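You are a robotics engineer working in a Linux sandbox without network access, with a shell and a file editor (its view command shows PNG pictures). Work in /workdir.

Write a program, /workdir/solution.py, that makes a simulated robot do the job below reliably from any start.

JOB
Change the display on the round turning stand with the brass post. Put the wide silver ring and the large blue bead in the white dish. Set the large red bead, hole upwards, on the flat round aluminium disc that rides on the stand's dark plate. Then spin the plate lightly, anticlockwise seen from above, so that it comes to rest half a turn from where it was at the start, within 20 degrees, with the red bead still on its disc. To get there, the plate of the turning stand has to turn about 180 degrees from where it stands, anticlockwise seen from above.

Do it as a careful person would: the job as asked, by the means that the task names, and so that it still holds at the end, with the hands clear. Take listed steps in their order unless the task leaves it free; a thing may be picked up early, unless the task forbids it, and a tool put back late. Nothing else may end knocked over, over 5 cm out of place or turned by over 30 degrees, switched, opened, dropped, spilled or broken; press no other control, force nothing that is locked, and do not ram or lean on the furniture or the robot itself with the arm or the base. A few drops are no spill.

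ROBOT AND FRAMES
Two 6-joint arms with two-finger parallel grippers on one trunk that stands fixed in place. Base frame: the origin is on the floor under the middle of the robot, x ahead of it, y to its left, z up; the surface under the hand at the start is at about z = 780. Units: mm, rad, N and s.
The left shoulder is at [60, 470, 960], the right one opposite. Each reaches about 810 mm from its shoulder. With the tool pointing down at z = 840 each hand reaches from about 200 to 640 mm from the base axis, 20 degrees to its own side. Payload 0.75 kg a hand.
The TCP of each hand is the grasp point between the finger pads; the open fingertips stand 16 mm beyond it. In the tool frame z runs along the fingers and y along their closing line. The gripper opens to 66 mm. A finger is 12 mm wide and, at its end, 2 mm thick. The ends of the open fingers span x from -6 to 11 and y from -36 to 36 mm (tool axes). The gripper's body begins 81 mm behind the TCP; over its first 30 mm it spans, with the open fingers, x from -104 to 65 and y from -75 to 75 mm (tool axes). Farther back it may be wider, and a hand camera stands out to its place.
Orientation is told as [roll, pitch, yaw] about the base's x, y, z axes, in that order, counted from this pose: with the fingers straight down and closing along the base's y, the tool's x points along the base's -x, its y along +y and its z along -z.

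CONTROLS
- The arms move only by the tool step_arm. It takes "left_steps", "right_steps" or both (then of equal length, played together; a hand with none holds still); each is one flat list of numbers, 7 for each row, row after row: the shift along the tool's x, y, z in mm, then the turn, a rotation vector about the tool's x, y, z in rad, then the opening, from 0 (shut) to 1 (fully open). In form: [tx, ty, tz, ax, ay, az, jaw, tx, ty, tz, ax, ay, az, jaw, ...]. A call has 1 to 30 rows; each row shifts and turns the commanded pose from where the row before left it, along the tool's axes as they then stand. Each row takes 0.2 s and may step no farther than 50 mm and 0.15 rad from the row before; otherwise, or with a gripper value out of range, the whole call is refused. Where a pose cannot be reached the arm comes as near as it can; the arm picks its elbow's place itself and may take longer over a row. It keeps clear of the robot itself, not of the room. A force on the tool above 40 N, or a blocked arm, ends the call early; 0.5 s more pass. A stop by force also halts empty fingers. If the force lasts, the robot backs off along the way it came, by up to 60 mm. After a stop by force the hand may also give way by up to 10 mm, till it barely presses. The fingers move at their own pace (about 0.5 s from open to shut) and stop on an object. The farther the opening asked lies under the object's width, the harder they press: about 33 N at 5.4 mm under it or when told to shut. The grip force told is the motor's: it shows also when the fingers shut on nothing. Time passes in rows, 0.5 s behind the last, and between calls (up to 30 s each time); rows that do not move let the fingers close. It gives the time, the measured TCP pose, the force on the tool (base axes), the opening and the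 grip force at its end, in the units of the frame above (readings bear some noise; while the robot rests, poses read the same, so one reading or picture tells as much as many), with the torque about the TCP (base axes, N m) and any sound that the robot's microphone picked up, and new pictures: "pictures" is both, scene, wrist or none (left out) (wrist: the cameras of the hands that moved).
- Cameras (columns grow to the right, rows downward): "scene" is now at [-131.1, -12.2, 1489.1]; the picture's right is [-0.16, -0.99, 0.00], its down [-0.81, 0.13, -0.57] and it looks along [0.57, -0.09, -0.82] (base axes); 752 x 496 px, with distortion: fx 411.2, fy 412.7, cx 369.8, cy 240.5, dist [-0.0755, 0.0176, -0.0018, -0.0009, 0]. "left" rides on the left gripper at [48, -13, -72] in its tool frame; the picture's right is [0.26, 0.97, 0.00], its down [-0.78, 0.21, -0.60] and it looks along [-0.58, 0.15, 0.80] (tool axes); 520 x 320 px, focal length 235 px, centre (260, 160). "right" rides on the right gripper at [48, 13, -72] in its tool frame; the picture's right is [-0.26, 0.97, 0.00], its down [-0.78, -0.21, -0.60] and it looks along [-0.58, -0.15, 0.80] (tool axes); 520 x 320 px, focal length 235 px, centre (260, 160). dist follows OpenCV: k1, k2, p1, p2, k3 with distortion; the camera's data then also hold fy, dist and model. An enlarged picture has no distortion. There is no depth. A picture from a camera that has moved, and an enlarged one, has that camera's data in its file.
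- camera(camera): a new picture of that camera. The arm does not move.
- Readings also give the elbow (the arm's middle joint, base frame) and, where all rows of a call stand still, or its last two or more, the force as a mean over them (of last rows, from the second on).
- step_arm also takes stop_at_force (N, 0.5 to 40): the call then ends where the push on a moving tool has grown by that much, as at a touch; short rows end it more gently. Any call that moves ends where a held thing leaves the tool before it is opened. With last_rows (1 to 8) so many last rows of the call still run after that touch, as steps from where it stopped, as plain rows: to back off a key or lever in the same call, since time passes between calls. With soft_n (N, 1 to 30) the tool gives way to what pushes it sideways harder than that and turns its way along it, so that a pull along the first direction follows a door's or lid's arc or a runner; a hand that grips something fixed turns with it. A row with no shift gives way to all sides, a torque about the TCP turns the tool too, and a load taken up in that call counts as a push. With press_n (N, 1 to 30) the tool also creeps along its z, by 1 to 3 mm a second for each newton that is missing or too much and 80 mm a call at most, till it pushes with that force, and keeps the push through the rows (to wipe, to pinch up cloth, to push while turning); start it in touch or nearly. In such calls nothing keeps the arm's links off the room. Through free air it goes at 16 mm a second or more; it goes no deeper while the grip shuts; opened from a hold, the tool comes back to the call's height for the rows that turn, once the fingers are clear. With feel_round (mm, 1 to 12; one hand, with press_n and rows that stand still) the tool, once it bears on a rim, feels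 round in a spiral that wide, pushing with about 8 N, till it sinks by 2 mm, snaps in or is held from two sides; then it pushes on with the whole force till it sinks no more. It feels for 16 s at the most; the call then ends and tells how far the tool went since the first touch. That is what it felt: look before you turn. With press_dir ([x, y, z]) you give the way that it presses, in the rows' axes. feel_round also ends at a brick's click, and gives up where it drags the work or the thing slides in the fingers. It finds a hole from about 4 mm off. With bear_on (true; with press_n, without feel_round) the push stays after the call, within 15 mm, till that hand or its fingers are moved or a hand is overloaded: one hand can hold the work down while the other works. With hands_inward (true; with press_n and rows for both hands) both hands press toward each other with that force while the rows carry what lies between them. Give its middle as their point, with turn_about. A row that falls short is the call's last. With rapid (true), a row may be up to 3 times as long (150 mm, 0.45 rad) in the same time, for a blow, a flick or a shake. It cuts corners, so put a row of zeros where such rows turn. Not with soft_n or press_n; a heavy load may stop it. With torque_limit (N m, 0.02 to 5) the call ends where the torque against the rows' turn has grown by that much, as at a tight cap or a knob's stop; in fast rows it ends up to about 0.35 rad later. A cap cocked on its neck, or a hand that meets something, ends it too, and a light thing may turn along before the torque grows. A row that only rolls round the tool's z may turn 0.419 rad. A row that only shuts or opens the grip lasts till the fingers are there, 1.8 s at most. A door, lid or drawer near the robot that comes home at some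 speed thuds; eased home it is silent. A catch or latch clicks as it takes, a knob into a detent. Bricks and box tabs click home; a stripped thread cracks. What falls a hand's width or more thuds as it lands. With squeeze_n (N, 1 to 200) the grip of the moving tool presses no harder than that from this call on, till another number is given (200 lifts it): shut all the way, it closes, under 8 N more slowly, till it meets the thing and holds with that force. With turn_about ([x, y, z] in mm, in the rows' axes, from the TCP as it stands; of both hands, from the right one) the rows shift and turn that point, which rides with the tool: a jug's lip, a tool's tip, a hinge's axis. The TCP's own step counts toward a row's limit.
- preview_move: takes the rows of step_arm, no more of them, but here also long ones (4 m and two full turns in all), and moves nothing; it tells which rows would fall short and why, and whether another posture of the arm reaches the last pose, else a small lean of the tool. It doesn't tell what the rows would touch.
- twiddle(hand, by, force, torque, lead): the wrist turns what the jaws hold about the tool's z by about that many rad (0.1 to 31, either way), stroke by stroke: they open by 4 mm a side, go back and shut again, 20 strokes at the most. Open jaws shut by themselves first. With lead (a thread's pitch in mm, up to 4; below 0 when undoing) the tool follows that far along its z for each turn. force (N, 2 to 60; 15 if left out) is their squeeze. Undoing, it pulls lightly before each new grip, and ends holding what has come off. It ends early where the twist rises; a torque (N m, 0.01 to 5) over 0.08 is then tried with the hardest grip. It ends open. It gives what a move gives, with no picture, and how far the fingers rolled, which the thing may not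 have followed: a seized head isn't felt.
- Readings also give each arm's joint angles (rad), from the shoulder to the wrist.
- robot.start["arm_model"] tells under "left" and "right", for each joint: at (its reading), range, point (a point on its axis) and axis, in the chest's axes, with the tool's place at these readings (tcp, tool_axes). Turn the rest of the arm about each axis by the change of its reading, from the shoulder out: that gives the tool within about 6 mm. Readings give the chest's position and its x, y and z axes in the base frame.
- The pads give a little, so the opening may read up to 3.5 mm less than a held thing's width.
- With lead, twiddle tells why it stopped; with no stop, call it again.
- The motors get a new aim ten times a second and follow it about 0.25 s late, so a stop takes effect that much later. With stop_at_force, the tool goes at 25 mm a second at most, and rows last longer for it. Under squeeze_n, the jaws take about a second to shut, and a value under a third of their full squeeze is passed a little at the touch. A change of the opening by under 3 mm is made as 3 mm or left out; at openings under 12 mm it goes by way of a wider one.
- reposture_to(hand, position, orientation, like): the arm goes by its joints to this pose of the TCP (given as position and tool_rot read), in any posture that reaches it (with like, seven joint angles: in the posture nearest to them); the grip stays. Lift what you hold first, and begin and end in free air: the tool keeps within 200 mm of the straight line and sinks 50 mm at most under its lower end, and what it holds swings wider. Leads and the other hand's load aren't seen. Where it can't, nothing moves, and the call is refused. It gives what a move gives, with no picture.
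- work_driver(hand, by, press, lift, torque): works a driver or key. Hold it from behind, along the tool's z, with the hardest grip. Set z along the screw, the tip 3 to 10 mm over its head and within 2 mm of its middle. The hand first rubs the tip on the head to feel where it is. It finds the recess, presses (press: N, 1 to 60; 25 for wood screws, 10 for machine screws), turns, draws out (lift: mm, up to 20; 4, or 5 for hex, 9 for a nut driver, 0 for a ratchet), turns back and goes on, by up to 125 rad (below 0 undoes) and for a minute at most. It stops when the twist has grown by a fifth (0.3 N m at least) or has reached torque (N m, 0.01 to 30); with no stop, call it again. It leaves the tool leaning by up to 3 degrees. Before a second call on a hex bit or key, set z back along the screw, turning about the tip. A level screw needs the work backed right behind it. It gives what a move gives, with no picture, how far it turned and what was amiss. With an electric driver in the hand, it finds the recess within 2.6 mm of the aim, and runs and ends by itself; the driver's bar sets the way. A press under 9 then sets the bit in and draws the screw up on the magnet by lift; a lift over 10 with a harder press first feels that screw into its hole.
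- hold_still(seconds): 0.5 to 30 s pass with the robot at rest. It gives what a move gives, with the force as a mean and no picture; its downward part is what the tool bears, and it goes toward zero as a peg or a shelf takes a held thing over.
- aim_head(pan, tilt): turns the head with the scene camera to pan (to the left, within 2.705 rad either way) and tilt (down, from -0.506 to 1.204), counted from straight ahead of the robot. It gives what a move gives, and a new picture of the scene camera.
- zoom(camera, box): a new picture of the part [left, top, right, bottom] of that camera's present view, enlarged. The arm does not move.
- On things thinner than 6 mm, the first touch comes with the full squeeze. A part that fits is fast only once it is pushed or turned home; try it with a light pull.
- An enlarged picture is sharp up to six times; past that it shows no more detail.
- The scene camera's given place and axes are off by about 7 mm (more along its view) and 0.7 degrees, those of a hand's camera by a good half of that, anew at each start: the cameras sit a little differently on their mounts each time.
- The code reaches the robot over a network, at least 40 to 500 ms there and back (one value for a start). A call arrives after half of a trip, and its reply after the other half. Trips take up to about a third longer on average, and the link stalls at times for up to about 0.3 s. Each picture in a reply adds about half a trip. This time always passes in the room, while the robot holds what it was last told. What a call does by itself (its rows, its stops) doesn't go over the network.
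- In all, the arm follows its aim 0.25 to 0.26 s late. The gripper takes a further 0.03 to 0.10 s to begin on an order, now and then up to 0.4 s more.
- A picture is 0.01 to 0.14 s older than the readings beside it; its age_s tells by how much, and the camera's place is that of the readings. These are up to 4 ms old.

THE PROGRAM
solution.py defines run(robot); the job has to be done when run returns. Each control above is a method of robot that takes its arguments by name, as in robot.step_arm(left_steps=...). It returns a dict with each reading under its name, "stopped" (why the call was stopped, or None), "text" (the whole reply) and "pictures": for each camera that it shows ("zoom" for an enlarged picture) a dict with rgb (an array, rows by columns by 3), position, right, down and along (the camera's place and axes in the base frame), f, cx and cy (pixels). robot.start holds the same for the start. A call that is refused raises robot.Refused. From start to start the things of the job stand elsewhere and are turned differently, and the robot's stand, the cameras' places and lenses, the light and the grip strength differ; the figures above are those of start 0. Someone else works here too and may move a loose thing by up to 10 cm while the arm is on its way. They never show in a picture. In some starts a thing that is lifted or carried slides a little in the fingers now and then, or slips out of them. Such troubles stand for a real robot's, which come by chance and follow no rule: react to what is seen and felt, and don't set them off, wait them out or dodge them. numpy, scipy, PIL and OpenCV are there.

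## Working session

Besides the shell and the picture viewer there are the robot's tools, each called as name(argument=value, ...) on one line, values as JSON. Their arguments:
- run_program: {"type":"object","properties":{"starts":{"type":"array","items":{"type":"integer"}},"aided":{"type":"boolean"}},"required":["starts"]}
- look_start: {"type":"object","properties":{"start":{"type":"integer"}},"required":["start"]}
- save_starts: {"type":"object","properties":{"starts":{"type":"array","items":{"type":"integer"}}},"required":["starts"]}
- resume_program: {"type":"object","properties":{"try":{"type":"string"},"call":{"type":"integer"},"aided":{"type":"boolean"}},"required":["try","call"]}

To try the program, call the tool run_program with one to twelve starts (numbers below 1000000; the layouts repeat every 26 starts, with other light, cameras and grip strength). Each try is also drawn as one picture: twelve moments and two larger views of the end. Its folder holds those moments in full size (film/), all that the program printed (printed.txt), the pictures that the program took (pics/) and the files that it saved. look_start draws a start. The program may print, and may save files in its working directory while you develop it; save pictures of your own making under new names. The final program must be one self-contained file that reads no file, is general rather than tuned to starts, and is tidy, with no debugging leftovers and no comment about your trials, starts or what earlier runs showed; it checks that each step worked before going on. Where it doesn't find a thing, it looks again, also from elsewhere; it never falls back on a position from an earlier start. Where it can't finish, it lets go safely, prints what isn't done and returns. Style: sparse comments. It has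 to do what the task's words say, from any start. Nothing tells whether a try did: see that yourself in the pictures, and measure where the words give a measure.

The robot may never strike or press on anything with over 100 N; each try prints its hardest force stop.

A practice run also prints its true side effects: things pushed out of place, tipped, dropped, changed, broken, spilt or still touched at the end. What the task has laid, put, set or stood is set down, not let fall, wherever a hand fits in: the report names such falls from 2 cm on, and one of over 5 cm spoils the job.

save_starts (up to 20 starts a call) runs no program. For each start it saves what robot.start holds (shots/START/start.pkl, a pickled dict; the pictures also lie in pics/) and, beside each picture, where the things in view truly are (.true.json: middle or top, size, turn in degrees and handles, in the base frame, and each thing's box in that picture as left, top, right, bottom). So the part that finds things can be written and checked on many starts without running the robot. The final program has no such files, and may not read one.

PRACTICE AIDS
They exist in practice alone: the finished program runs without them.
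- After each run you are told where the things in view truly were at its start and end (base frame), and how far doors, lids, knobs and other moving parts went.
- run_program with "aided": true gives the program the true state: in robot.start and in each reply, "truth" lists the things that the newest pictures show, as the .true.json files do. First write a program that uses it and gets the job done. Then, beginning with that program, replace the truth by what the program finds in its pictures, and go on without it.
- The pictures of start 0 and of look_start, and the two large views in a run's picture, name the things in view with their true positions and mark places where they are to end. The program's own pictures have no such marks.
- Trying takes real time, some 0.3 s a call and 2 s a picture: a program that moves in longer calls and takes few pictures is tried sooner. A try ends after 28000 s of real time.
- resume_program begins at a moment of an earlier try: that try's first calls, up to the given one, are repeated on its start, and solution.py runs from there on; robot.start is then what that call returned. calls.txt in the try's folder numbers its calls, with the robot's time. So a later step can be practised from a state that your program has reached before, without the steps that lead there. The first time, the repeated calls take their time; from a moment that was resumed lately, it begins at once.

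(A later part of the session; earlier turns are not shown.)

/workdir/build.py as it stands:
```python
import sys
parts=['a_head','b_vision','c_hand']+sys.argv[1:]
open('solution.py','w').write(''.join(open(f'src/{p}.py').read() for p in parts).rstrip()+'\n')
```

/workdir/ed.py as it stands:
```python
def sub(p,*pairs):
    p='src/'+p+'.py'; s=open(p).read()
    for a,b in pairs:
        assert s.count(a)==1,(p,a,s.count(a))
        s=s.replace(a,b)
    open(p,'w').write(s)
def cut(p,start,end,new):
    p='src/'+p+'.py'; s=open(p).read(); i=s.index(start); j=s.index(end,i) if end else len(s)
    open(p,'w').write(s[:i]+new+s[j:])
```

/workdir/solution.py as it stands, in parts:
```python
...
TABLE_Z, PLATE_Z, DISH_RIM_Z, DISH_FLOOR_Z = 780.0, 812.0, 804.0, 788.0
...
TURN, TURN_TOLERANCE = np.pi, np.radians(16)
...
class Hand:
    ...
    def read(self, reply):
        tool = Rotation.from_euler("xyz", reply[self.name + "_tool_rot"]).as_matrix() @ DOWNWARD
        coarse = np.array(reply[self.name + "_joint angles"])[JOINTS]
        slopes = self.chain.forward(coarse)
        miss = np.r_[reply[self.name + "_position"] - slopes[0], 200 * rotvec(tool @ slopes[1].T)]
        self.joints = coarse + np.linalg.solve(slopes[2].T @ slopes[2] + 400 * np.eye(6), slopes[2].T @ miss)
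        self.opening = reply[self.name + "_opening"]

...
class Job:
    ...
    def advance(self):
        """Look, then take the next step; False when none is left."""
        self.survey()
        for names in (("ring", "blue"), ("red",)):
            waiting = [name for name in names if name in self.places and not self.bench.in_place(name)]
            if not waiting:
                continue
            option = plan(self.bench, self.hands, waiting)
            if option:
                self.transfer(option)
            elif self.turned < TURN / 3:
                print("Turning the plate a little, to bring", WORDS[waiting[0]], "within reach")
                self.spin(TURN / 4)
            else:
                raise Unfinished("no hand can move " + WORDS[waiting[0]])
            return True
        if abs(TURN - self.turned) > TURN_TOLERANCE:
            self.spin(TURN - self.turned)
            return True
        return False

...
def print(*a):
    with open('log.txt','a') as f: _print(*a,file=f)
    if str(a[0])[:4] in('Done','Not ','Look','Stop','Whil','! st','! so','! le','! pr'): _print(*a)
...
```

```bash
cd /workdir && cat src/x_flick.py src/x_rim.py src/x_knob.py; ls runs | cut -d_ -f1 | uniq -c | tr '\n' ' '; for d in runs/00[5-9]* runs/01[0-8]*; do if grep -qE "flick|FLICK|coast" $d/solution.py 2>/dev/null; then echo "$d"; fi; done
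```

```text
Job.trace_look=lambda *a:None
def run(robot):
    job=Job(robot)
    for h in job.hands: job.park(h)
    def state(r=None):
        r=r or robot.aim_head(pan=0.0,tilt=0.95)
        T={NAMES[t['name']]:t for t in r['truth'] if t['name'] in NAMES}
        for n in RADIUS:
            if n in T: job.places[n]=job.bench.resting(n,np.array(T[n]['centre']))
        return T
    h=job.hands[0]
    for air,w,lift in ((1,50,[0,0,80]),(1,65,[0,0,80]),(1,65,[0,0,40]),(0,50,[0,0,40]),(0,50,[0,0,40]),(0,60,[0,0,40]),(0,60,[0,0,40]),(0,65,[0,0,40]),(0,65,[0,0,40])):
        w=np.radians(w); first=-1.0*w
        T=state(); C=job.places['stand']; d=bearing(job.places['disc']-C)
        k=[h for h in job.hands if air or abs(wrap(d-h.home_side(C)-first))>.9][0]
        if k is not h: job.park(h); h=k
        a0=T['stand']['now']
        try:
            b,e=job.flick([w,w,w*.8],h,lift,first=first,air=air); a1=state(b)['stand']['now']; a2=state(e)['stand']['now']
        except Setback as err:
            print(str(err)[:60]); a1=a2=a0; h.move(lifted(h.pose(),30))
        h.wait(3); T=state()
        print('F',air,h.name,round(np.degrees(w)),lift,'press',round(a1-a0,1),'at reply',round(a2-a1,1),'turned',round(T['stand']['now']-a1,1),T['stand']['centre'][:2],np.round(apart(job.places['red'],job.places['disc']),1))

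Job.trace_look=lambda *a:None
def run(robot):
    job=Job(robot)
    for h in job.hands: job.park(h)
    def state(r=None):
        r=r or robot.aim_head(pan=0.0,tilt=0.95)
        T={NAMES[t['name']]:t for t in r['truth'] if t['name'] in NAMES}
        for n in RADIUS:
            if n in T: job.places[n]=job.bench.resting(n,np.array(T[n]['centre']))
        return T
    h=job.hands[1]; T=state(); job.orient(h); h.jaw=0
    for stroke,dep in ((20,2),(40,2),(60,2),(80,2),(80,4),(100,2),(100,4),(120,2),(120,4)):
        T=state(); C=job.places['stand']; side=h.home_side(C); along=heading(side+np.pi/2); a0=T['stand']['now']
        run_up=max(1.6*stroke,50); n=int(np.ceil((run_up+45)/stroke))
        mid=np.r_[at(C+(75-dep+4.7)*heading(side),803),0.37,0,side]
        h.move(raised(h.pose(),850),raised(mid,850)); job.look(h,'stand')
        start=mid-np.r_[run_up*along,0,0,0]
        h.move(raised(start,850)); h.settle(start)
        tcp,tool,_=h.chain.forward(h.command)
        r=h.step([np.r_[tool.T@along*stroke,0,0,0,0]]*n,rapid=True,pictures='scene'); h.command=h.chain.inverse(tcp+along*stroke*n,tool,h.command)
        a1=state(r)['stand']['now']; e=(h.pose()-mid)[:3]@rot(UP*side); h.wait(3); T=state()
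        print('F',stroke,dep,'end',e,'at reply',round(a1-a0,1),'turned',round(T['stand']['now']-a0,1),T['stand']['centre'][:2],np.round(apart(job.places['red'],job.places['disc']),1))

def look(hand,C,first=False):
    pic=hand.snap(); L=np.linalg.cholesky(hand.doubt)
    hid=lambda v,P: hand.hides(v,P)|behind_post(v,P,C)
    def model(x): u=hand.view(pic,hand.errors+L@x); return u,stand_outline(u,C)
    v=hand.view(pic); sh=best_shift(v,stand_outline(v,C)[:1],45 if first else 16,2,hid,2.5)
    G=np.stack([(hand.view(pic,hand.errors+L[:,k]*.01).project(C)-v.project(C))/.01 for k in range(12)],1)
    x,cov,n=fit(model,np.ones(12),8,hid,G.T@np.linalg.solve(G@G.T+np.eye(2),sh))
    a=hand.pose(); hand.errors=hand.errors+L@x; hand.doubt=L@cov@L.T
def plate(r): return [t['now'] for t in r['truth'] if t['name'].startswith('plate')]
def red(r): return [(t['name'][:10],t['centre']) for t in r['truth'] if t['name'][:7] in('large b','alumini','turning')]
def run(robot):
    np.set_printoptions(precision=1,suppress=True,linewidth=200)
    T={t['name']:np.array(t['centre']) for t in robot.start['truth']}; C=at(T['plate of the turning stand'],812)
    H=[Hand(robot,n) for n in('left','right')]
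    for h in H: h.move(np.array([280,h.sign*340,960,0.3,0,np.pi]))
    h=H[1];h.find_lens()
    for k,(d,side,pitch) in enumerate([((-30,-50,150),4.3,0.1),((-20,-10,130),3.3,0.1),((0,0,112),3.14,0)]):
        p=np.r_[C+d,pitch,0,side]; h.move(p); print('err',(h.pose()-p)[:3],h.sag*1000,h.slack*1000); look(h,C,k==0)
    def grip(side):
        p=np.r_[C+[0,0,112]+4*heading(np.array(side)),0,0,side]; h.set_jaw(44); h.move(p)
        for z in(108,92,78):
            p[2]=812+z
            for i in range(3):
                h.move(p,step=10); pass
                if norm((h.pose()-p)[:3])<1:break
            if z==108: look(h,C)
        r=h.set_jaw(0,squeeze_n=10,pictures='wrist'); print('G',r['right_opening'],r['right_finger_force'],plate(r),r['stopped'])
        return p
    def watch():
        for i in range(2):
            r=robot.hold_still(seconds=0.5); print('S   ',r['clock'],plate(r))
    p=grip(1.6)
    def show(tag,r,last=[0]):
        now=plate(r)[0]; print('S',tag,'t',r['clock'],'turned',round((now-last[0]+180)%360-180,1),r['stopped'],r['right_opening']); last[0]=now
    for ws,n in (([.2]*5+[0]*3,7),([.45]*3,1),([.45]*4,2),([.45]*5,3),([.45]*7,5),([0,0,.45,.45,.45],3),([0,0,0,.45,.45],3),([.45]*3+[0]*2,3),([.45]*3+[0]*3,4),([.45]*4,3),
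                 ([.1]*5,3),([.2]*5,3),([.3]*5,3),([.45]*5,3),([.45]*5,3)):
        rows=[[0,0,0,0,0,-w,0 if i<n else 44/66] for i,w in enumerate(ws)]
        t0=h.set_jaw(0)['clock']
        r=h.step(rows,rapid=True,pictures='wrist'); show((ws,n,t0),r)
        k=8; r=h.step([[0,0,0,0,0,0,44/66]]*2+[[0,0,0,0,0,sum(ws)/k,44/66]]*k,pictures='wrist'); show('   back',r)
        h.set_jaw(0)
      1 003       1 004       1 005       3 006       1 007       2 008       1 009       1 010       1 011       1 012       1 013       1 014       1 015       1 016       6 017       2 018       8 019      10 020      10 021       4 022       1 023       1 024       4 025 runs/013_start0
runs/014_start0
runs/015_start0
runs/016_start0
```

```bash
cd /workdir && for d in runs/00[3-9]* runs/01[0-6]*; do n=$(grep -cE "^(F|S) " $d/printed.txt); if [ "$n" -gt 0 ]; then echo "== $d"; grep -E "^(F|S) " $d/printed.txt | grep -v back | cut -c1-150 | head -18; fi; done
```

```text
== runs/009_start0
S spin [0.45, 0.45, 0.45, 0.45, 0.45] 42.1 43.9 [66.9] None [ 0.1  9.5 -7.  -4.2  5.9  3.7] [('large blue', [398.0, 45.0, 819.0]), ('aluminium ', [323
S    45.0 [66.9]
S    46.0 [66.9]
S row 2 steps farther than a row can; nothing moved
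S row 2 steps farther than a row can; nothing moved
S row 1 steps farther than a row can; nothing moved
== runs/010_start0
S ([0.2, 0.2, 0.2, 0.2, 0.2, 0, 0, 0], 7, 39.6) t 42.0 turned 56.6 None 43.5
S ([0.45, 0.45, 0.45], 1, 47.9) t 49.2 turned 16.4 None 43.7
S ([0.45, 0.45, 0.45, 0.45], 2, 55.1) t 56.5 turned 47.7 None 43.7
S ([0.45, 0.45, 0.45, 0.45, 0.45], 3, 62.8) t 64.3 turned 69.8 None 44.5
S ([0.45, 0.45, 0.45, 0.45, 0.45, 0.45, 0.45], 5, 70.5) t 72.5 turned 120.5 None 44.5
S ([0, 0, 0.45, 0.45, 0.45], 3, 78.4) t 80.0 turned 12.9 None 43.7
S ([0, 0, 0, 0.45, 0.45], 3, 86.0) t 87.6 turned 0.0 None 43.5
S ([0.45, 0.45, 0.45, 0, 0], 3, 93.6) t 95.3 turned 70.7 None 43.5
S ([0.45, 0.45, 0.45, 0, 0, 0], 4, 101.6) t 103.5 turned 75.2 None 43.5
S ([0.45, 0.45, 0.45, 0.45], 3, 109.7) t 111.6 turned 70.3 None 43.7
S ([0.1, 0.1, 0.1, 0.1, 0.1], 3, 117.7) t 119.3 turned 12.2 None 43.5
S ([0.2, 0.2, 0.2, 0.2, 0.2], 3, 125.4) t 127.0 turned 26.4 None 44.5
S ([0.3, 0.3, 0.3, 0.3, 0.3], 3, 133.0) t 134.6 turned 41.5 None 43.5
S ([0.45, 0.45, 0.45, 0.45, 0.45], 3, 140.6) t 142.1 turned 66.2 None 43.5
S ([0.45, 0.45, 0.45, 0.45, 0.45], 3, 148.1) t 149.8 turned 63.2 None 43.7
== runs/013_start0
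F right 30 press -4.9 turned 39.0 [361.0, 0.0, 813.0] [(np.float64(46.0), 0), (np.float64(48.0), 0)] 2.0
F left 45 press -2.2 turned 49.0 [360.0, -4.0, 813.0] [(np.float64(45.3), 0), (np.float64(47.4), 0)] 2.2
F left 58 press -3.4 turned 75.7 [357.0, -16.0, 813.0] [(np.float64(47.5), 0), (np.float64(48.3), 0)] 2.8
F left 58 press -2.6 turned 60.7 [354.0, -28.0, 813.0] [(np.float64(47.0), 0), (np.float64(50.2), 0)] 5.0
F left 58 press -2.9 turned 60.4 [350.0, -42.0, 813.0] [(np.float64(48.0), 0), (np.float64(50.6), 0)] 6.1
F right 58 press -1.2 turned 58.3 [362.0, -39.0, 813.0] [(np.float64(46.1), 0), (np.float64(50.0), 0)] 7.2
F right 52 press -2.4 turned 55.3 [374.0, -37.0, 813.0] [(np.float64(47.4), 0), (np.float64(50.7), 0)] 7.3
F left 52 press -3.0 turned 60.8 [371.0, -48.0, 813.0] [(np.float64(46.9), 0), (np.float64(50.2), 0)] 7.3
F left 20 press -1.2 turned 30.4 [371.0, -48.0, 813.0] [(np.float64(47.7), 0), (np.float64(50.3), 0)] 7.1
F left 64 press -2.6 turned 39.5 [367.0, -61.0, 813.0] [(np.float64(48.3), 0), (np.float64(51.9), 0)] 7.8
== runs/014_start0
F right 20 press -2.2 at reply 36.8 turned 36.8 [360.0, 0.0, 813.0] [(46.1, 0), (48.1, 0)] 2.0
F left 35 press -1.8 at reply 72.4 turned 72.4 [360.0, -1.0, 813.0] [(45.7, 0), (47.5, 0)] 2.0
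== runs/015_start0
F 1 left 50 [0, 0, 80] press 0.0 at reply 3.8 turned 3.8 [360.0, 0.0] 22.8
F 1 left 65 [0, 0, 80] press 0.0 at reply 0.0 turned 0.0 [360.0, 0.0] 22.8
F 1 left 65 [0, 0, 40] press 0.0 at reply 0.0 turned 0.0 [360.0, 0.0] 22.8
F 0 left 50 [0, 0, 40] press -1.1 at reply 113.6 turned 113.6 [360.0, -1.0] 23.3
F 0 left 50 [0, 0, 40] press -1.4 at reply 115.1 turned 115.1 [360.0, -3.0] 24.2
F 0 left 60 [0, 0, 40] press -2.4 at reply 139.7 turned 139.7 [360.0, -6.0] 34.1
F 0 left 60 [0, 0, 40] press -1.8 at reply 135.1 turned 135.1 [361.0, -13.0] 133.1
F 0 left 65 [0, 0, 40] press -2.1 at reply 141.3 turned 141.3 [361.0, -23.0] 188.6
F 0 right 65 [0, 0, 40] press -2.2 at reply 137.8 turned 137.8 [362.0, -22.0] 191.8
== runs/016_start0
F 20 2 end [ 0.87 43.65 -1.22] at reply 23.3 turned 23.3 [363.0, 3.0] 2.0
F 40 2 end [ 1.57 49.49 -1.38] at reply 6.1 turned 6.1 [367.0, 6.0] 2.0
F 60 2 end [ 0.57 73.56 -2.09] at reply 41.6 turned 41.6 [370.0, 9.0] 3.2
F 80 2 end [-1.01 97.88  4.63] at reply 47.3 turned 47.3 [374.0, 11.0] 4.5
F 80 4 end [-0.29 99.5   4.69] at reply 56.9 turned 56.9 [378.0, 14.0] 7.2
F 100 2 end [  1.29 129.47   2.39] at reply 49.0 turned 49.0 [380.0, 15.0] 11.0
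F 100 4 end [  9.96 134.54   5.98] at reply 0.0 turned 0.0 [380.0, 15.0] 11.0
F 120 2 end [19.98 59.59 17.18] at reply 0.0 turned 0.0 [380.0, 15.0] 11.0
F 120 4 end [169.88 -39.58 149.07] at reply 0.0 turned 0.0 [380.0, 15.0] 11.0
```

```bash
cd /workdir && cat > /tmp/e.py <<'EOF'
import sys; sys.path.insert(0,'/workdir')
from ed import *
sub('f_job',
("""            elif self.turned < TURN / 3:
""","""            elif self.turned < TURN / 3 and (waiting[0] == "red" or self.places[waiting[0]][2] > PLATE_Z):
"""))
EOF
python /tmp/e.py && python build.py d_bench e_plan f_job && awk 'length>120{print FILENAME": "FNR": "length}' solution.py; wc -l solution.py; python -m pyflakes solution.py 2>&1 | head; python -m pycodestyle --max-line-length=120 solution.py 2>&1 | head; python - <<'EOF'
import re,ast
s=open('/workdir/solution.py').read()
t=ast.parse(s)
names=set()
for n in ast.walk(t):
    if isinstance(n,(ast.FunctionDef,ast.ClassDef)): names.add(n.name)
for n in t.body:
    if isinstance(n,ast.Assign):
        for x in ast.walk(n.targets[0]):
            if isinstance(x,ast.Name): names.add(x.id)
print([n for n in names if len(re.findall(r'\b'+n+r'\b',s))<2])
EOF
grep -n -B3 -A2 '^# -----' solution.py | head -70
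```

```text
1133 solution.py
python3.13: No module named pyflakes
python3.13: No module named pycodestyle
['run']
85-    return (angle + np.pi) % (2 * np.pi) - np.pi
86-
87-
88:# ---------------------------------------------------------------- pictures
89-
90-class View:
--
314-    return 2 * np.pi * np.argmax(likeness) / len(likeness), likeness.max()
315-
316-
317:# ---------------------------------------------------------------- the hand's shape, about its fingertips
318-
319-def hand_distance(points, opening, lens):
--
344-    return outlines
345-
346-
347:# ---------------------------------------------------------------- arms
348-# A pose is (x, y, z, pitch, roll, side): the middle of the fingertips, the hand's lean toward its
349-# camera and across that, and the compass angle at which the camera sits.
--
592-        return self.lens_known
593-
594-
595:# ---------------------------------------------------------------- the bench and the things on it
596-
597-class Bench:
--
728-        return min([apart(point, p) - RADIUS[n] for n, p in self.places.items() if n not in without] + [100.0])
729-
730-
731:# ---------------------------------------------------------------- planning
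732-
733-Transfer = collections.namedtuple("Transfer", "merit hand name take base spot leave")
--
845-    return None
846-
847-
848:# ---------------------------------------------------------------- the job
849-
850-class Job:
```

run_program(starts=[200,201,202,203,204,205,206,207,208,209])

```text
start 200: the program ran to its end; ended at 266 s after 238 calls; force stops 0; side effects: none; picture: runs/026_start200/film.png
truly, at the start (base frame, mm): wide silver ring middle [416.0, 15.0, 815.0], turned 88.0 degrees; trinket dish middle [324.0, 206.0, 792.0], turned 49.0 degrees; large blue ceramic bead middle [387.0, -49.0, 819.0], turned 60.0 degrees; large red ceramic bead middle [332.0, -126.0, 787.0], turned 94.0 degrees; aluminium pendant blank middle [329.0, -11.0, 813.0], turned -104.0 degrees; plate of the turning stand middle [360.0, 0.0, 813.0], turned to -0.0 degrees (shut 0.0, open 360.0); turning display stand middle [360.0, 0.0, 790.0], turned -90.0 degrees; start key of the UV lamp middle [565.0, 125.0, 869.0], slid to -0.0 (shut 0.0, open 2.0); tray of the UV lamp middle [565.0, 165.0, 802.0], slid to 0.0 (shut 0.0, open 92.0); UV resin lamp middle [595.0, 165.0, 824.0], turned -90.0 degrees; mould of pink resin gel middle [505.0, 300.0, 788.0], turned -90.0 degrees; silver flower link middle [559.0, -201.0, 789.0], turned -114.0 degrees; silver flower link middle [558.0, -215.0, 787.0], turned -48.0 degrees; spool of rust brown waxed thread middle [610.0, -255.0, 805.0], turned -90.0 degrees; lever of the embossing press middle [577.0, 452.0, 1015.0], turned to -0.0 degrees (shut 0.0, open 76.0); bead box middle [630.0, -300.0, 805.0], turned -90.0 degrees
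truly, at the end (base frame, mm): wide silver ring middle [343.0, 201.0, 791.0], turned 157.0 degrees; trinket dish middle [324.0, 206.0, 792.0], turned 49.0 degrees; large blue ceramic bead middle [313.0, 214.0, 795.0], turned 62.0 degrees; large red ceramic bead middle [390.0, 8.0, 822.0], turned -119.0 degrees; aluminium pendant blank middle [393.0, 9.0, 813.0], turned 71.0 degrees; plate of the turning stand middle [361.0, 0.0, 813.0], turned to 174.9 degrees (shut 0.0, open 360.0); mould of pink resin gel middle [505.0, 300.0, 788.0], turned -90.0 degrees; brass bangle middle [330.0, -600.0, 784.0], turned -90.0 degrees; lever of the embossing press middle [577.0, 452.0, 1015.0], turned to -0.0 degrees (shut 0.0, open 76.0); ram of the press middle [575.0, 490.0, 927.0], slid to -0.0 (shut 0.0, open 40.0); start key of the UV lamp middle [565.0, 125.0, 869.0], slid to -0.0 (shut 0.0, open 2.0); tray of the UV lamp middle [565.0, 165.0, 802.0], slid to 0.0 (shut 0.0, open 92.0); spool of purple and white waxed thread middle [611.0, -356.0, 805.0], turned -90.0 degrees; turning display stand middle [361.0, 0.0, 790.0], turned -90.0 degrees; UV resin lamp middle [595.0, 165.0, 824.0], turned -90.0 degrees; spool of rust brown waxed thread middle [610.0, -255.0, 805.0], turned -90.0 degrees
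truly, parts that move: plate of the turning stand turns from 0 (shut) to 360 (open) degrees: -0 at the start, -8.4 to 174.9 on the way, 174.9 at the end; start key of the UV lamp slides from 0 (shut) to 2 (open) mm: -0 at the start, -0 to -0 on the way, -0 at the end; tray of the UV lamp slides from 0 (shut) to 92 (open) mm: 0 at the start, 0 to 0 on the way, 0 at the end; lever of the embossing press turns from 0 (shut) to 76 (open) degrees: -0 at the start, -0 to -0 on the way, -0 at the end; ram of the press slides from 0 (shut) to 40 (open) mm: -0 at the start, -0 to -0 on the way, -0 at the end
Done; the plate turned 175 degrees.

start 201: the program ran to its end; ended at 273 s after 236 calls; force stops 0; side effects: none; picture: runs/026_start201/film.png
truly, at the start (base frame, mm): wide silver ring middle [329.0, 49.0, 815.0], turned -91.0 degrees; trinket dish middle [317.0, 183.0, 792.0], turned -5.0 degrees; large blue ceramic bead middle [397.0, -16.0, 819.0], turned -7.0 degrees; large red ceramic bead middle [275.0, -148.0, 787.0], turned -88.0 degrees; aluminium pendant blank middle [333.0, -17.0, 813.0], turned 175.0 degrees; plate of the turning stand middle [360.0, 0.0, 813.0], turned to 0.0 degrees (shut 0.0, open 360.0); turning display stand middle [360.0, 0.0, 790.0], turned -90.0 degrees; start key of the UV lamp middle [565.0, 125.0, 869.0], slid to -0.0 (shut 0.0, open 2.0); silver flower link middle [559.0, -201.0, 789.0], turned -114.0 degrees; spool of rust brown waxed thread middle [610.0, -255.0, 805.0], turned -90.0 degrees; tray of the UV lamp middle [565.0, 165.0, 802.0], slid to 0.0 (shut 0.0, open 92.0); UV resin lamp middle [595.0, 165.0, 824.0], turned -90.0 degrees; mould of pink resin gel middle [505.0, 300.0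, 788.0], turned -90.0 degrees; bead box middle [630.0, -300.0, 805.0], turned -90.0 degrees; spool of black waxed thread middle [651.0, -278.0, 804.0], turned -90.0 degrees; blue tape measure middle [667.0, -204.0, 793.0], its own corners [[672.0, -205.0, 787.0], [678.0, -193.0, 787.0], [678.0, -193.0, 800.0], [672.0, -205.0, 800.0]], 14% lying open
truly, at the end (base frame, mm): wide silver ring middle [327.0, 172.0, 791.0], turned -84.0 degrees; trinket dish middle [317.0, 183.0, 792.0], turned -5.0 degrees; large blue ceramic bead middle [306.0, 193.0, 795.0], turned -66.0 degrees; large red ceramic bead middle [386.0, 17.0, 822.0], turned 45.0 degrees; aluminium pendant blank middle [386.0, 17.0, 813.0], turned -3.0 degrees; plate of the turning stand middle [360.0, 0.0, 813.0], turned to 183.3 degrees (shut 0.0, open 360.0); mould of pink resin gel middle [505.0, 300.0, 788.0], turned -90.0 degrees; pink thread end middle [501.0, -237.0, 784.0]; lever of the embossing press middle [577.0, 452.0, 1015.0], turned to -0.0 degrees (shut 0.0, open 76.0); ram of the press middle [575.0, 490.0, 927.0], slid to -0.0 (shut 0.0, open 40.0); brass bangle middle [330.0, -600.0, 784.0], turned -90.0 degrees; silver flower link middle [559.0, -201.0, 789.0], turned -114.0 degrees; start key of the UV lamp middle [565.0, 125.0, 869.0], slid to -0.0 (shut 0.0, open 2.0); spool of purple and white waxed thread middle [611.0, -356.0, 805.0], turned -90.0 degrees; tray of the UV lamp middle [565.0, 165.0, 802.0], slid to 0.0 (shut 0.0, open 92.0); spool of rust brown waxed thread middle [610.0, -255.0, 805.0], turned -90.0 degrees
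truly, parts that move: plate of the turning stand turns from 0 (shut) to 360 (open) degrees: 0 at the start, -0.7 to 183.3 on the way, 183.3 at the end; start key of the UV lamp slides from 0 (shut) to 2 (open) mm: -0 at the start, -0 to -0 on the way, -0 at the end; tray of the UV lamp slides from 0 (shut) to 92 (open) mm: 0 at the start, 0 to 0 on the way, 0 at the end; lever of the embossing press turns from 0 (shut) to 76 (open) degrees: -0 at the start, -0 to -0 on the way, -0 at the end; ram of the press slides from 0 (shut) to 40 (open) mm: -0 at the start, -0 to -0 on the way, -0 at the end
Done; the plate turned 183 degrees.

start 202: the program ran to its end; ended at 208 s after 181 calls; force stops 0; side effects: none; picture: runs/026_start202/film.png
truly, at the start (base frame, mm): wide silver ring middle [403.0, -84.0, 815.0], turned 115.0 degrees; trinket dish middle [287.0, 52.0, 792.0], turned -5.0 degrees; large blue ceramic bead middle [349.0, -68.0, 819.0], turned -37.0 degrees; large red ceramic bead middle [281.0, -194.0, 787.0], turned -111.0 degrees; aluminium pendant blank middle [310.0, -110.0, 813.0], turned -164.0 degrees; plate of the turning stand middle [360.0, -100.0, 813.0], turned to -0.0 degrees (shut 0.0, open 360.0); turning display stand middle [360.0, -100.0, 790.0], turned -90.0 degrees; start key of the UV lamp middle [565.0, 25.0, 869.0], slid to -0.0 (shut 0.0, open 2.0); tray of the UV lamp middle [565.0, 65.0, 802.0], slid to 0.0 (shut 0.0, open 92.0); UV resin lamp middle [595.0, 65.0, 824.0], turned -90.0 degrees; mould of pink resin gel middle [505.0, 200.0, 788.0], turned -90.0 degrees; lever of the embossing press middle [577.0, 352.0, 1015.0], turned to -0.0 degrees (shut 0.0, open 76.0); order card middle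 [695.0, -145.0, 784.0], turned -90.0 degrees; ram of the press middle [575.0, 390.0, 927.0], slid to -0.0 (shut 0.0, open 40.0)
truly, at the end (base frame, mm): wide silver ring middle [301.0, 64.0, 791.0], turned 1.0 degrees; trinket dish middle [288.0, 51.0, 792.0], turned -6.0 degrees; large blue ceramic bead middle [291.0, 31.0, 795.0], turned -40.0 degrees; large red ceramic bead middle [408.0, -99.0, 822.0], turned 40.0 degrees; aluminium pendant blank middle [411.0, -98.0, 813.0], turned 8.0 degrees; plate of the turning stand middle [360.0, -101.0, 813.0], turned to 173.3 degrees (shut 0.0, open 360.0); lever of the embossing press middle [577.0, 352.0, 1015.0], turned to -0.0 degrees (shut 0.0, open 76.0); ram of the press middle [575.0, 390.0, 927.0], slid to -0.0 (shut 0.0, open 40.0); turning display stand middle [360.0, -101.0, 790.0], turned -90.0 degrees; mould of pink resin gel middle [505.0, 200.0, 788.0], turned -90.0 degrees; silver flower link middle [558.0, -315.0, 787.0], turned -48.0 degrees; silver flower link middle [559.0, -302.0, 789.0], turned -114.0 degrees; silver flower link middle [572.0, -294.0, 788.0], turned -42.0 degrees; spool of rust brown waxed thread middle [610.0, -355.0, 805.0], turned -90.0 degrees; spool of purple and white waxed thread middle [611.0, -456.0, 805.0], turned -90.0 degrees; bead box middle [630.0, -400.0, 805.0], turned -90.0 degrees
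truly, parts that move: plate of the turning stand turns from 0 (shut) to 360 (open) degrees: -0 at the start, -0.4 to 173.3 on the way, 173.3 at the end; start key of the UV lamp slides from 0 (shut) to 2 (open) mm: -0 at the start, -0 to -0 on the way, -0 at the end; tray of the UV lamp slides from 0 (shut) to 92 (open) mm: 0 at the start, 0 to 0 on the way, 0 at the end; lever of the embossing press turns from 0 (shut) to 76 (open) degrees: -0 at the start, -0 to -0 on the way, -0 at the end; ram of the press slides from 0 (shut) to 40 (open) mm: -0 at the start, -0 to -0 on the way, -0 at the end
Done; the plate turned 173 degrees.

start 203: the program ran to its end; ended at 319 s after 218 calls; force stops 0; side effects: none; picture: runs/026_start203/film.png
truly, at the start (base frame, mm): wide silver ring middle [337.0, -4.0, 815.0], turned -171.0 degrees; trinket dish middle [380.0, 163.0, 792.0], turned -10.0 degrees; large blue ceramic bead middle [361.0, -74.0, 819.0], turned -95.0 degrees; large red ceramic bead middle [325.0, -259.0, 787.0], turned 131.0 degrees; aluminium pendant blank middle [322.0, -61.0, 813.0], turned -127.0 degrees; plate of the turning stand middle [360.0, -50.0, 813.0], turned to 0.0 degrees (shut 0.0, open 360.0); turning display stand middle [360.0, -50.0, 790.0], turned -90.0 degrees; start key of the UV lamp middle [565.0, 75.0, 869.0], slid to -0.0 (shut 0.0, open 2.0); tray of the UV lamp middle [565.0, 115.0, 802.0], slid to 0.0 (shut 0.0, open 92.0); UV resin lamp middle [595.0, 115.0, 824.0], turned -90.0 degrees; mould of pink resin gel middle [505.0, 250.0, 788.0], turned -90.0 degrees; silver flower link middle [559.0, -252.0, 789.0], turned -114.0 degrees; spool of rust brown waxed thread middle [610.0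, -305.0, 805.0], turned -90.0 degrees; lever of the embossing press middle [577.0, 402.0, 1015.0], turned to -0.0 degrees (shut 0.0, open 76.0); bead box middle [630.0, -350.0, 805.0], turned -90.0 degrees; spool of purple and white waxed thread middle [611.0, -406.0, 805.0], turned -90.0 degrees
truly, at the end (base frame, mm): wide silver ring middle [369.0, 174.0, 791.0], turned -152.0 degrees; trinket dish middle [380.0, 163.0, 792.0], turned -10.0 degrees; large blue ceramic bead middle [394.0, 148.0, 795.0], turned -177.0 degrees; large red ceramic bead middle [393.0, -38.0, 822.0], turned -53.0 degrees; aluminium pendant blank middle [396.0, -37.0, 813.0], turned 58.0 degrees; plate of the turning stand middle [359.0, -51.0, 813.0], turned to 184.3 degrees (shut 0.0, open 360.0); mould of pink resin gel middle [505.0, 250.0, 788.0], turned -90.0 degrees; lever of the embossing press middle [577.0, 402.0, 1015.0], turned to -0.0 degrees (shut 0.0, open 76.0); ram of the press middle [575.0, 440.0, 927.0], slid to -0.0 (shut 0.0, open 40.0); turning display stand middle [359.0, -51.0, 790.0], turned -90.0 degrees; brass bangle middle [330.0, -650.0, 784.0], turned -90.0 degrees; spool of rust brown waxed thread middle [610.0, -305.0, 805.0], turned -90.0 degrees; spool of purple and white waxed thread middle [611.0, -406.0, 805.0], turned -90.0 degrees; bead box middle [630.0, -350.0, 805.0], turned -90.0 degrees; tray of the UV lamp middle [565.0, 115.0, 802.0], slid to 0.0 (shut 0.0, open 92.0); start key of the UV lamp middle [565.0, 75.0, 869.0], slid to -0.0 (shut 0.0, open 2.0)
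truly, parts that move: plate of the turning stand turns from 0 (shut) to 360 (open) degrees: 0 at the start, -1.1 to 184.3 on the way, 184.3 at the end; start key of the UV lamp slides from 0 (shut) to 2 (open) mm: -0 at the start, -0 to -0 on the way, -0 at the end; tray of the UV lamp slides from 0 (shut) to 92 (open) mm: 0 at the start, 0 to 0 on the way, 0 at the end; lever of the embossing press turns from 0 (shut) to 76 (open) degrees: -0 at the start, -0 to -0 on the way, -0 at the end; ram of the press slides from 0 (shut) to 40 (open) mm: -0 at the start, -0 to -0 on the way, -0 at the end
Done; the plate turned 185 degrees.

start 204: the program ran to its end; ended at 340 s after 232 calls; force stops 0; side effects: none; picture: runs/026_start204/film.png
truly, at the start (base frame, mm): wide silver ring middle [409.0, -46.0, 815.0], turned -46.0 degrees; trinket dish middle [448.0, 110.0, 792.0], turned -93.0 degrees; large blue ceramic bead middle [359.0, -89.0, 819.0], turned 62.0 degrees; large red ceramic bead middle [339.0, -199.0, 787.0], turned -59.0 degrees; aluminium pendant blank middle [317.0, -20.0, 813.0], turned -95.0 degrees; plate of the turning stand middle [360.0, -50.0, 813.0], turned to -0.0 degrees (shut 0.0, open 360.0); turning display stand middle [360.0, -50.0, 790.0], turned -90.0 degrees; start key of the UV lamp middle [565.0, 75.0, 869.0], slid to -0.0 (shut 0.0, open 2.0); tray of the UV lamp middle [565.0, 115.0, 802.0], slid to 0.0 (shut 0.0, open 92.0); UV resin lamp middle [595.0, 115.0, 824.0], turned -90.0 degrees; mould of pink resin gel middle [505.0, 250.0, 788.0], turned -90.0 degrees; spool of rust brown waxed thread middle [610.0, -305.0, 805.0], turned -90.0 degrees; order card middle [695.0, -95.0, 784.0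], turned -90.0 degrees; lever of the embossing press middle [577.0, 402.0, 1015.0], turned to -0.0 degrees (shut 0.0, open 76.0)
truly, at the end (base frame, mm): wide silver ring middle [460.0, 97.0, 791.0], turned 27.0 degrees; trinket dish middle [448.0, 110.0, 792.0], turned -93.0 degrees; large blue ceramic bead middle [434.0, 122.0, 795.0], turned 99.0 degrees; large red ceramic bead middle [400.0, -83.0, 822.0], turned 60.0 degrees; aluminium pendant blank middle [401.0, -82.0, 813.0], turned 82.0 degrees; plate of the turning stand middle [360.0, -50.0, 813.0], turned to 176.4 degrees (shut 0.0, open 360.0); lever of the embossing press middle [577.0, 402.0, 1015.0], turned to -0.0 degrees (shut 0.0, open 76.0); mould of pink resin gel middle [505.0, 250.0, 788.0], turned -90.0 degrees; ram of the press middle [575.0, 440.0, 927.0], slid to -0.0 (shut 0.0, open 40.0); turning display stand middle [360.0, -50.0, 790.0], turned -90.0 degrees; brass bangle middle [330.0, -650.0, 784.0], turned -90.0 degrees; spool of rust brown waxed thread middle [610.0, -305.0, 805.0], turned -90.0 degrees; spool of purple and white waxed thread middle [611.0, -406.0, 805.0], turned -90.0 degrees; bead box middle [630.0, -350.0, 805.0], turned -90.0 degrees; spool of black waxed thread middle [651.0, -328.0, 804.0], turned -90.0 degrees; tray of the UV lamp middle [565.0, 115.0, 802.0], slid to 0.0 (shut 0.0, open 92.0)
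truly, parts that move: plate of the turning stand turns from 0 (shut) to 360 (open) degrees: -0 at the start, -3.4 to 176.4 on the way, 176.4 at the end; start key of the UV lamp slides from 0 (shut) to 2 (open) mm: -0 at the start, -0 to -0 on the way, -0 at the end; tray of the UV lamp slides from 0 (shut) to 92 (open) mm: 0 at the start, 0 to 0 on the way, 0 at the end; lever of the embossing press turns from 0 (shut) to 76 (open) degrees: -0 at the start, -0 to -0 on the way, -0 at the end; ram of the press slides from 0 (shut) to 40 (open) mm: -0 at the start, -0 to -0 on the way, -0 at the end
Done; the plate turned 176 degrees.

start 205: the program ran to its end; ended at 255 s after 238 calls; force stops 0; side effects: none; picture: runs/026_start205/film.png
truly, at the start (base frame, mm): wide silver ring middle [425.0, 3.0, 815.0], turned -171.0 degrees; trinket dish middle [357.0, 144.0, 792.0], turned -118.0 degrees; large blue ceramic bead middle [405.0, -72.0, 819.0], turned 3.0 degrees; large red ceramic bead middle [323.0, -274.0, 787.0], turned 110.0 degrees; aluminium pendant blank middle [357.0, -62.0, 813.0], turned 80.0 degrees; plate of the turning stand middle [410.0, -50.0, 813.0], turned to 0.0 degrees (shut 0.0, open 360.0); turning display stand middle [410.0, -50.0, 790.0], turned -90.0 degrees; start key of the UV lamp middle [615.0, 75.0, 869.0], slid to -0.0 (shut 0.0, open 2.0); tray of the UV lamp middle [615.0, 115.0, 802.0], slid to 0.0 (shut 0.0, open 92.0); UV resin lamp middle [645.0, 115.0, 824.0], turned -90.0 degrees; silver flower link middle [609.0, -252.0, 789.0], turned -114.0 degrees; silver flower link middle [608.0, -265.0, 787.0], turned -48.0 degrees; mould of pink resin gel middle [555.0, 250.0, 788.0], turned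 -90.0 degrees; silver flower link middle [622.0, -244.0, 788.0], turned -42.0 degrees; spool of rust brown waxed thread middle [660.0, -305.0, 805.0], turned -90.0 degrees; bead box middle [680.0, -350.0, 805.0], turned -90.0 degrees
truly, at the end (base frame, mm): wide silver ring middle [368.0, 133.0, 791.0], turned -153.0 degrees; trinket dish middle [357.0, 144.0, 792.0], turned -118.0 degrees; large blue ceramic bead middle [345.0, 157.0, 795.0], turned -22.0 degrees; large red ceramic bead middle [458.0, -38.0, 822.0], turned -62.0 degrees; aluminium pendant blank middle [462.0, -37.0, 813.0], turned -98.0 degrees; plate of the turning stand middle [410.0, -51.0, 813.0], turned to 182.1 degrees (shut 0.0, open 360.0); mould of pink resin gel middle [555.0, 250.0, 788.0], turned -90.0 degrees; lever of the embossing press middle [627.0, 402.0, 1015.0], turned to -0.0 degrees (shut 0.0, open 76.0); turning display stand middle [410.0, -51.0, 790.0], turned -90.0 degrees; ram of the press middle [625.0, 440.0, 927.0], slid to -0.0 (shut 0.0, open 40.0); brass bangle middle [380.0, -650.0, 784.0], turned -90.0 degrees; spool of rust brown waxed thread middle [660.0, -305.0, 805.0], turned -90.0 degrees; spool of purple and white waxed thread middle [661.0, -406.0, 805.0], turned -90.0 degrees
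truly, parts that move: plate of the turning stand turns from 0 (shut) to 360 (open) degrees: 0 at the start, -2.6 to 182.1 on the way, 182.1 at the end; start key of the UV lamp slides from 0 (shut) to 2 (open) mm: -0 at the start, -0 to -0 on the way, -0 at the end; tray of the UV lamp slides from 0 (shut) to 92 (open) mm: 0 at the start, 0 to 0 on the way, 0 at the end; lever of the embossing press turns from 0 (shut) to 76 (open) degrees: -0 at the start, -0 to -0 on the way, -0 at the end; ram of the press slides from 0 (shut) to 40 (open) mm: -0 at the start, -0 to -0 on the way, -0 at the end
Done; the plate turned 182 degrees.

start 206: the program ran to its end; ended at 213 s after 192 calls; force stops 0; side effects: none; picture: runs/026_start206/film.png
truly, at the start (base frame, mm): wide silver ring middle [378.0, -18.0, 815.0], turned -128.0 degrees; trinket dish middle [371.0, 127.0, 792.0], turned -24.0 degrees; large blue ceramic bead middle [331.0, -81.0, 819.0], turned -28.0 degrees; large red ceramic bead middle [259.0, -183.0, 787.0], turned 145.0 degrees; aluminium pendant blank middle [324.0, -38.0, 813.0], turned -5.0 degrees; plate of the turning stand middle [360.0, -50.0, 813.0], turned to 0.0 degrees (shut 0.0, open 360.0); turning display stand middle [360.0, -50.0, 790.0], turned -90.0 degrees; start key of the UV lamp middle [565.0, 75.0, 869.0], slid to -0.0 (shut 0.0, open 2.0); tray of the UV lamp middle [565.0, 115.0, 802.0], slid to 0.0 (shut 0.0, open 92.0); UV resin lamp middle [595.0, 115.0, 824.0], turned -90.0 degrees; silver flower link middle [559.0, -251.0, 789.0], turned -114.0 degrees; silver flower link middle [558.0, -265.0, 787.0], turned -48.0 degrees; mould of pink resin gel middle [505.0, 250.0, 788.0],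 turned -90.0 degrees; silver flower link middle [569.0, -255.0, 788.0], turned -70.0 degrees; silver flower link middle [572.0, -244.0, 788.0], turned -42.0 degrees; spool of rust brown waxed thread middle [610.0, -305.0, 805.0], turned -90.0 degrees
truly, at the end (base frame, mm): wide silver ring middle [381.0, 115.0, 791.0], turned -82.0 degrees; trinket dish middle [371.0, 127.0, 792.0], turned -24.0 degrees; large blue ceramic bead middle [372.0, 142.0, 795.0], turned 63.0 degrees; large red ceramic bead middle [394.0, -66.0, 822.0], turned -76.0 degrees; aluminium pendant blank middle [395.0, -65.0, 813.0], turned 173.0 degrees; plate of the turning stand middle [359.0, -51.0, 813.0], turned to 176.6 degrees (shut 0.0, open 360.0); lever of the embossing press middle [577.0, 402.0, 1015.0], turned to -0.0 degrees (shut 0.0, open 76.0); mould of pink resin gel middle [505.0, 250.0, 788.0], turned -90.0 degrees; ram of the press middle [575.0, 440.0, 927.0], slid to -0.0 (shut 0.0, open 40.0); silver flower link middle [559.0, -251.0, 789.0], turned -114.0 degrees; turning display stand middle [359.0, -51.0, 790.0], turned -89.0 degrees; spool of rust brown waxed thread middle [610.0, -305.0, 805.0], turned -90.0 degrees; brass bangle middle [330.0, -650.0, 784.0], turned -90.0 degrees; spool of purple and white waxed thread middle [611.0, -406.0, 805.0], turned -90.0 degrees; bead box middle [630.0, -350.0, 805.0], turned -90.0 degrees; tray of the UV lamp middle [565.0, 115.0, 802.0], slid to 0.0 (shut 0.0, open 92.0)
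truly, parts that move: plate of the turning stand turns from 0 (shut) to 360 (open) degrees: 0 at the start, -4.3 to 176.6 on the way, 176.6 at the end; start key of the UV lamp slides from 0 (shut) to 2 (open) mm: -0 at the start, -0 to -0 on the way, -0 at the end; tray of the UV lamp slides from 0 (shut) to 92 (open) mm: 0 at the start, 0 to 0 on the way, 0 at the end; lever of the embossing press turns from 0 (shut) to 76 (open) degrees: -0 at the start, -0 to -0 on the way, -0 at the end; ram of the press slides from 0 (shut) to 40 (open) mm: -0 at the start, -0 to -0 on the way, -0 at the end
Done; the plate turned 178 degrees.

start 207: the program ran to its end; ended at 297 s after 244 calls; force stops 0; side effects: none; picture: runs/026_start207/film.png
truly, at the start (base frame, mm): wide silver ring middle [410.0, 6.0, 815.0], turned -19.0 degrees; trinket dish middle [446.0, 122.0, 792.0], turned -8.0 degrees; large blue ceramic bead middle [435.0, -65.0, 819.0], turned 7.0 degrees; large red ceramic bead middle [261.0, -199.0, 787.0], turned 91.0 degrees; aluminium pendant blank middle [365.0, -32.0, 813.0], turned 173.0 degrees; plate of the turning stand middle [410.0, -50.0, 813.0], turned to 0.0 degrees (shut 0.0, open 360.0); turning display stand middle [410.0, -50.0, 790.0], turned -90.0 degrees; start key of the UV lamp middle [615.0, 75.0, 869.0], slid to -0.0 (shut 0.0, open 2.0); tray of the UV lamp middle [615.0, 115.0, 802.0], slid to 0.0 (shut 0.0, open 92.0); UV resin lamp middle [645.0, 115.0, 824.0], turned -90.0 degrees; mould of pink resin gel middle [555.0, 250.0, 788.0], turned -90.0 degrees; lever of the embossing press middle [627.0, 402.0, 1015.0], turned to -0.0 degrees (shut 0.0, open 76.0)
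truly, at the end (base frame, mm): wide silver ring middle [458.0, 110.0, 791.0], turned -8.0 degrees; trinket dish middle [446.0, 122.0, 792.0], turned -8.0 degrees; large blue ceramic bead middle [435.0, 133.0, 795.0], turned -23.0 degrees; large red ceramic bead middle [455.0, -64.0, 822.0], turned -155.0 degrees; aluminium pendant blank middle [456.0, -65.0, 813.0], turned -3.0 degrees; plate of the turning stand middle [410.0, -50.0, 813.0], turned to 183.6 degrees (shut 0.0, open 360.0); mould of pink resin gel middle [555.0, 250.0, 788.0], turned -90.0 degrees; lever of the embossing press middle [627.0, 402.0, 1015.0], turned to -0.0 degrees (shut 0.0, open 76.0); ram of the press middle [625.0, 440.0, 927.0], slid to -0.0 (shut 0.0, open 40.0); turning display stand middle [410.0, -50.0, 790.0], turned -90.0 degrees; brass bangle middle [380.0, -650.0, 784.0], turned -90.0 degrees; spool of rust brown waxed thread middle [660.0, -305.0, 805.0], turned -90.0 degrees; spool of purple and white waxed thread middle [661.0, -406.0, 805.0], turned -90.0 degrees; bead box middle [680.0, -350.0, 805.0], turned -90.0 degrees; tray of the UV lamp middle [615.0, 115.0, 802.0], slid to 0.0 (shut 0.0, open 92.0); start key of the UV lamp middle [615.0, 75.0, 869.0], slid to -0.0 (shut 0.0, open 2.0)
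truly, parts that move: plate of the turning stand turns from 0 (shut) to 360 (open) degrees: 0 at the start, -7.1 to 183.6 on the way, 183.6 at the end; start key of the UV lamp slides from 0 (shut) to 2 (open) mm: -0 at the start, -0 to -0 on the way, -0 at the end; tray of the UV lamp slides from 0 (shut) to 92 (open) mm: 0 at the start, 0 to 0 on the way, 0 at the end; lever of the embossing press turns from 0 (shut) to 76 (open) degrees: -0 at the start, -0 to -0 on the way, -0 at the end; ram of the press slides from 0 (shut) to 40 (open) mm: -0 at the start, -0 to -0 on the way, -0 at the end
Done; the plate turned 183 degrees.

start 208: the program ran to its end; ended at 305 s after 242 calls; force stops 0; side effects: none; picture: runs/026_start208/film.png
truly, at the start (base frame, mm): wide silver ring middle [397.0, 33.0, 815.0], turned 145.0 degrees; trinket dish middle [385.0, 229.0, 792.0], turned -16.0 degrees; large blue ceramic bead middle [416.0, -17.0, 819.0], turned -19.0 degrees; large red ceramic bead middle [308.0, -96.0, 787.0], turned 121.0 degrees; aluminium pendant blank middle [321.0, 24.0, 813.0], turned 33.0 degrees; plate of the turning stand middle [360.0, 0.0, 813.0], turned to -0.0 degrees (shut 0.0, open 360.0); turning display stand middle [360.0, 0.0, 790.0], turned -90.0 degrees; start key of the UV lamp middle [565.0, 125.0, 869.0], slid to -0.0 (shut 0.0, open 2.0); tray of the UV lamp middle [565.0, 165.0, 802.0], slid to 0.0 (shut 0.0, open 92.0); UV resin lamp middle [595.0, 165.0, 824.0], turned -90.0 degrees; mould of pink resin gel middle [505.0, 300.0, 788.0], turned -90.0 degrees; lever of the embossing press middle [577.0, 452.0, 1015.0], turned to -0.0 degrees (shut 0.0, open 76.0)
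truly, at the end (base frame, mm): wide silver ring middle [398.0, 215.0, 791.0], turned -159.0 degrees; trinket dish middle [386.0, 229.0, 792.0], turned -16.0 degrees; large blue ceramic bead middle [374.0, 241.0, 795.0], turned -75.0 degrees; large red ceramic bead middle [398.0, -26.0, 822.0], turned -107.0 degrees; aluminium pendant blank middle [399.0, -25.0, 813.0], turned -148.0 degrees; plate of the turning stand middle [360.0, -1.0, 813.0], turned to 178.0 degrees (shut 0.0, open 360.0); mould of pink resin gel middle [505.0, 300.0, 788.0], turned -90.0 degrees; pink thread end middle [501.0, -237.0, 784.0]; brass bangle middle [330.0, -600.0, 784.0], turned -90.0 degrees; lever of the embossing press middle [577.0, 452.0, 1015.0], turned to -0.0 degrees (shut 0.0, open 76.0); ram of the press middle [575.0, 490.0, 927.0], slid to -0.0 (shut 0.0, open 40.0); spool of purple and white waxed thread middle [611.0, -356.0, 805.0], turned -90.0 degrees; start key of the UV lamp middle [565.0, 125.0, 869.0], slid to -0.0 (shut 0.0, open 2.0); tray of the UV lamp middle [565.0, 165.0, 802.0], slid to 0.0 (shut 0.0, open 92.0); spool of rust brown waxed thread middle [610.0, -255.0, 805.0], turned -90.0 degrees; turning display stand middle [360.0, -1.0, 790.0], turned -89.0 degrees
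truly, parts that move: plate of the turning stand turns from 0 (shut) to 360 (open) degrees: -0 at the start, -10.5 to 178 on the way, 178 at the end; start key of the UV lamp slides from 0 (shut) to 2 (open) mm: -0 at the start, -0 to -0 on the way, -0 at the end; tray of the UV lamp slides from 0 (shut) to 92 (open) mm: 0 at the start, 0 to 0 on the way, 0 at the end; lever of the embossing press turns from 0 (shut) to 76 (open) degrees: -0 at the start, -0 to -0 on the way, -0 at the end; ram of the press slides from 0 (shut) to 40 (open) mm: -0 at the start, -0 to -0 on the way, -0 at the end
Looking again, because the blue bead is not where it was
Done; the plate turned 178 degrees.

start 209: the program ran to its end; ended at 280 s after 228 calls; force stops 0; side effects: none; picture: runs/026_start209/film.png
truly, at the start (base frame, mm): wide silver ring middle [424.0, 27.0, 815.0], turned -93.0 degrees; trinket dish middle [325.0, 216.0, 792.0], turned 73.0 degrees; large blue ceramic bead middle [447.0, -13.0, 819.0], turned 90.0 degrees; large red ceramic bead middle [395.0, -157.0, 787.0], turned 25.0 degrees; aluminium pendant blank middle [367.0, 19.0, 813.0], turned 178.0 degrees; plate of the turning stand middle [410.0, 0.0, 813.0], turned to 0.0 degrees (shut 0.0, open 360.0); turning display stand middle [410.0, 0.0, 790.0], turned -90.0 degrees; start key of the UV lamp middle [615.0, 125.0, 869.0], slid to -0.0 (shut 0.0, open 2.0); mould of pink resin gel middle [555.0, 300.0, 788.0], turned -90.0 degrees; tray of the UV lamp middle [615.0, 165.0, 802.0], slid to 0.0 (shut 0.0, open 92.0); UV resin lamp middle [645.0, 165.0, 824.0], turned -90.0 degrees; silver flower link middle [609.0, -201.0, 789.0], turned -114.0 degrees; spool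 of rust brown waxed thread middle [660.0, -255.0, 805.0], turned -90.0 degrees; lever of the embossing press middle [627.0, 452.0, 1015.0], turned to -0.0 degrees (shut 0.0, open 76.0)
truly, at the end (base frame, mm): wide silver ring middle [335.0, 205.0, 791.0], turned -26.0 degrees; trinket dish middle [325.0, 216.0, 792.0], turned 73.0 degrees; large blue ceramic bead middle [313.0, 228.0, 795.0], turned 29.0 degrees; large red ceramic bead middle [453.0, -18.0, 822.0], turned -179.0 degrees; aluminium pendant blank middle [455.0, -17.0, 813.0], turned 2.0 degrees; plate of the turning stand middle [411.0, -1.0, 813.0], turned to 183.7 degrees (shut 0.0, open 360.0); mould of pink resin gel middle [555.0, 300.0, 788.0], turned -90.0 degrees; brass bangle middle [380.0, -600.0, 784.0], turned -90.0 degrees; pink thread end middle [551.0, -237.0, 784.0]; lever of the embossing press middle [627.0, 452.0, 1015.0], turned to -0.0 degrees (shut 0.0, open 76.0); ram of the press middle [625.0, 490.0, 927.0], slid to -0.0 (shut 0.0, open 40.0); turning display stand middle [411.0, -1.0, 790.0], turned -90.0 degrees; start key of the UV lamp middle [615.0, 125.0, 869.0], slid to -0.0 (shut 0.0, open 2.0); tray of the UV lamp middle [615.0, 165.0, 802.0], slid to 0.0 (shut 0.0, open 92.0); spool of purple and white waxed thread middle [661.0, -356.0, 805.0], turned -90.0 degrees; UV resin lamp middle [645.0, 165.0, 824.0], turned -90.0 degrees
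truly, parts that move: plate of the turning stand turns from 0 (shut) to 360 (open) degrees: 0 at the start, -1.1 to 183.7 on the way, 183.7 at the end; start key of the UV lamp slides from 0 (shut) to 2 (open) mm: -0 at the start, -0 to -0 on the way, -0 at the end; tray of the UV lamp slides from 0 (shut) to 92 (open) mm: 0 at the start, 0 to 0 on the way, 0 at the end; lever of the embossing press turns from 0 (shut) to 76 (open) degrees: -0 at the start, -0 to -0 on the way, -0 at the end; ram of the press slides from 0 (shut) to 40 (open) mm: -0 at the start, -0 to -0 on the way, -0 at the end
Done; the plate turned 184 degrees.
```

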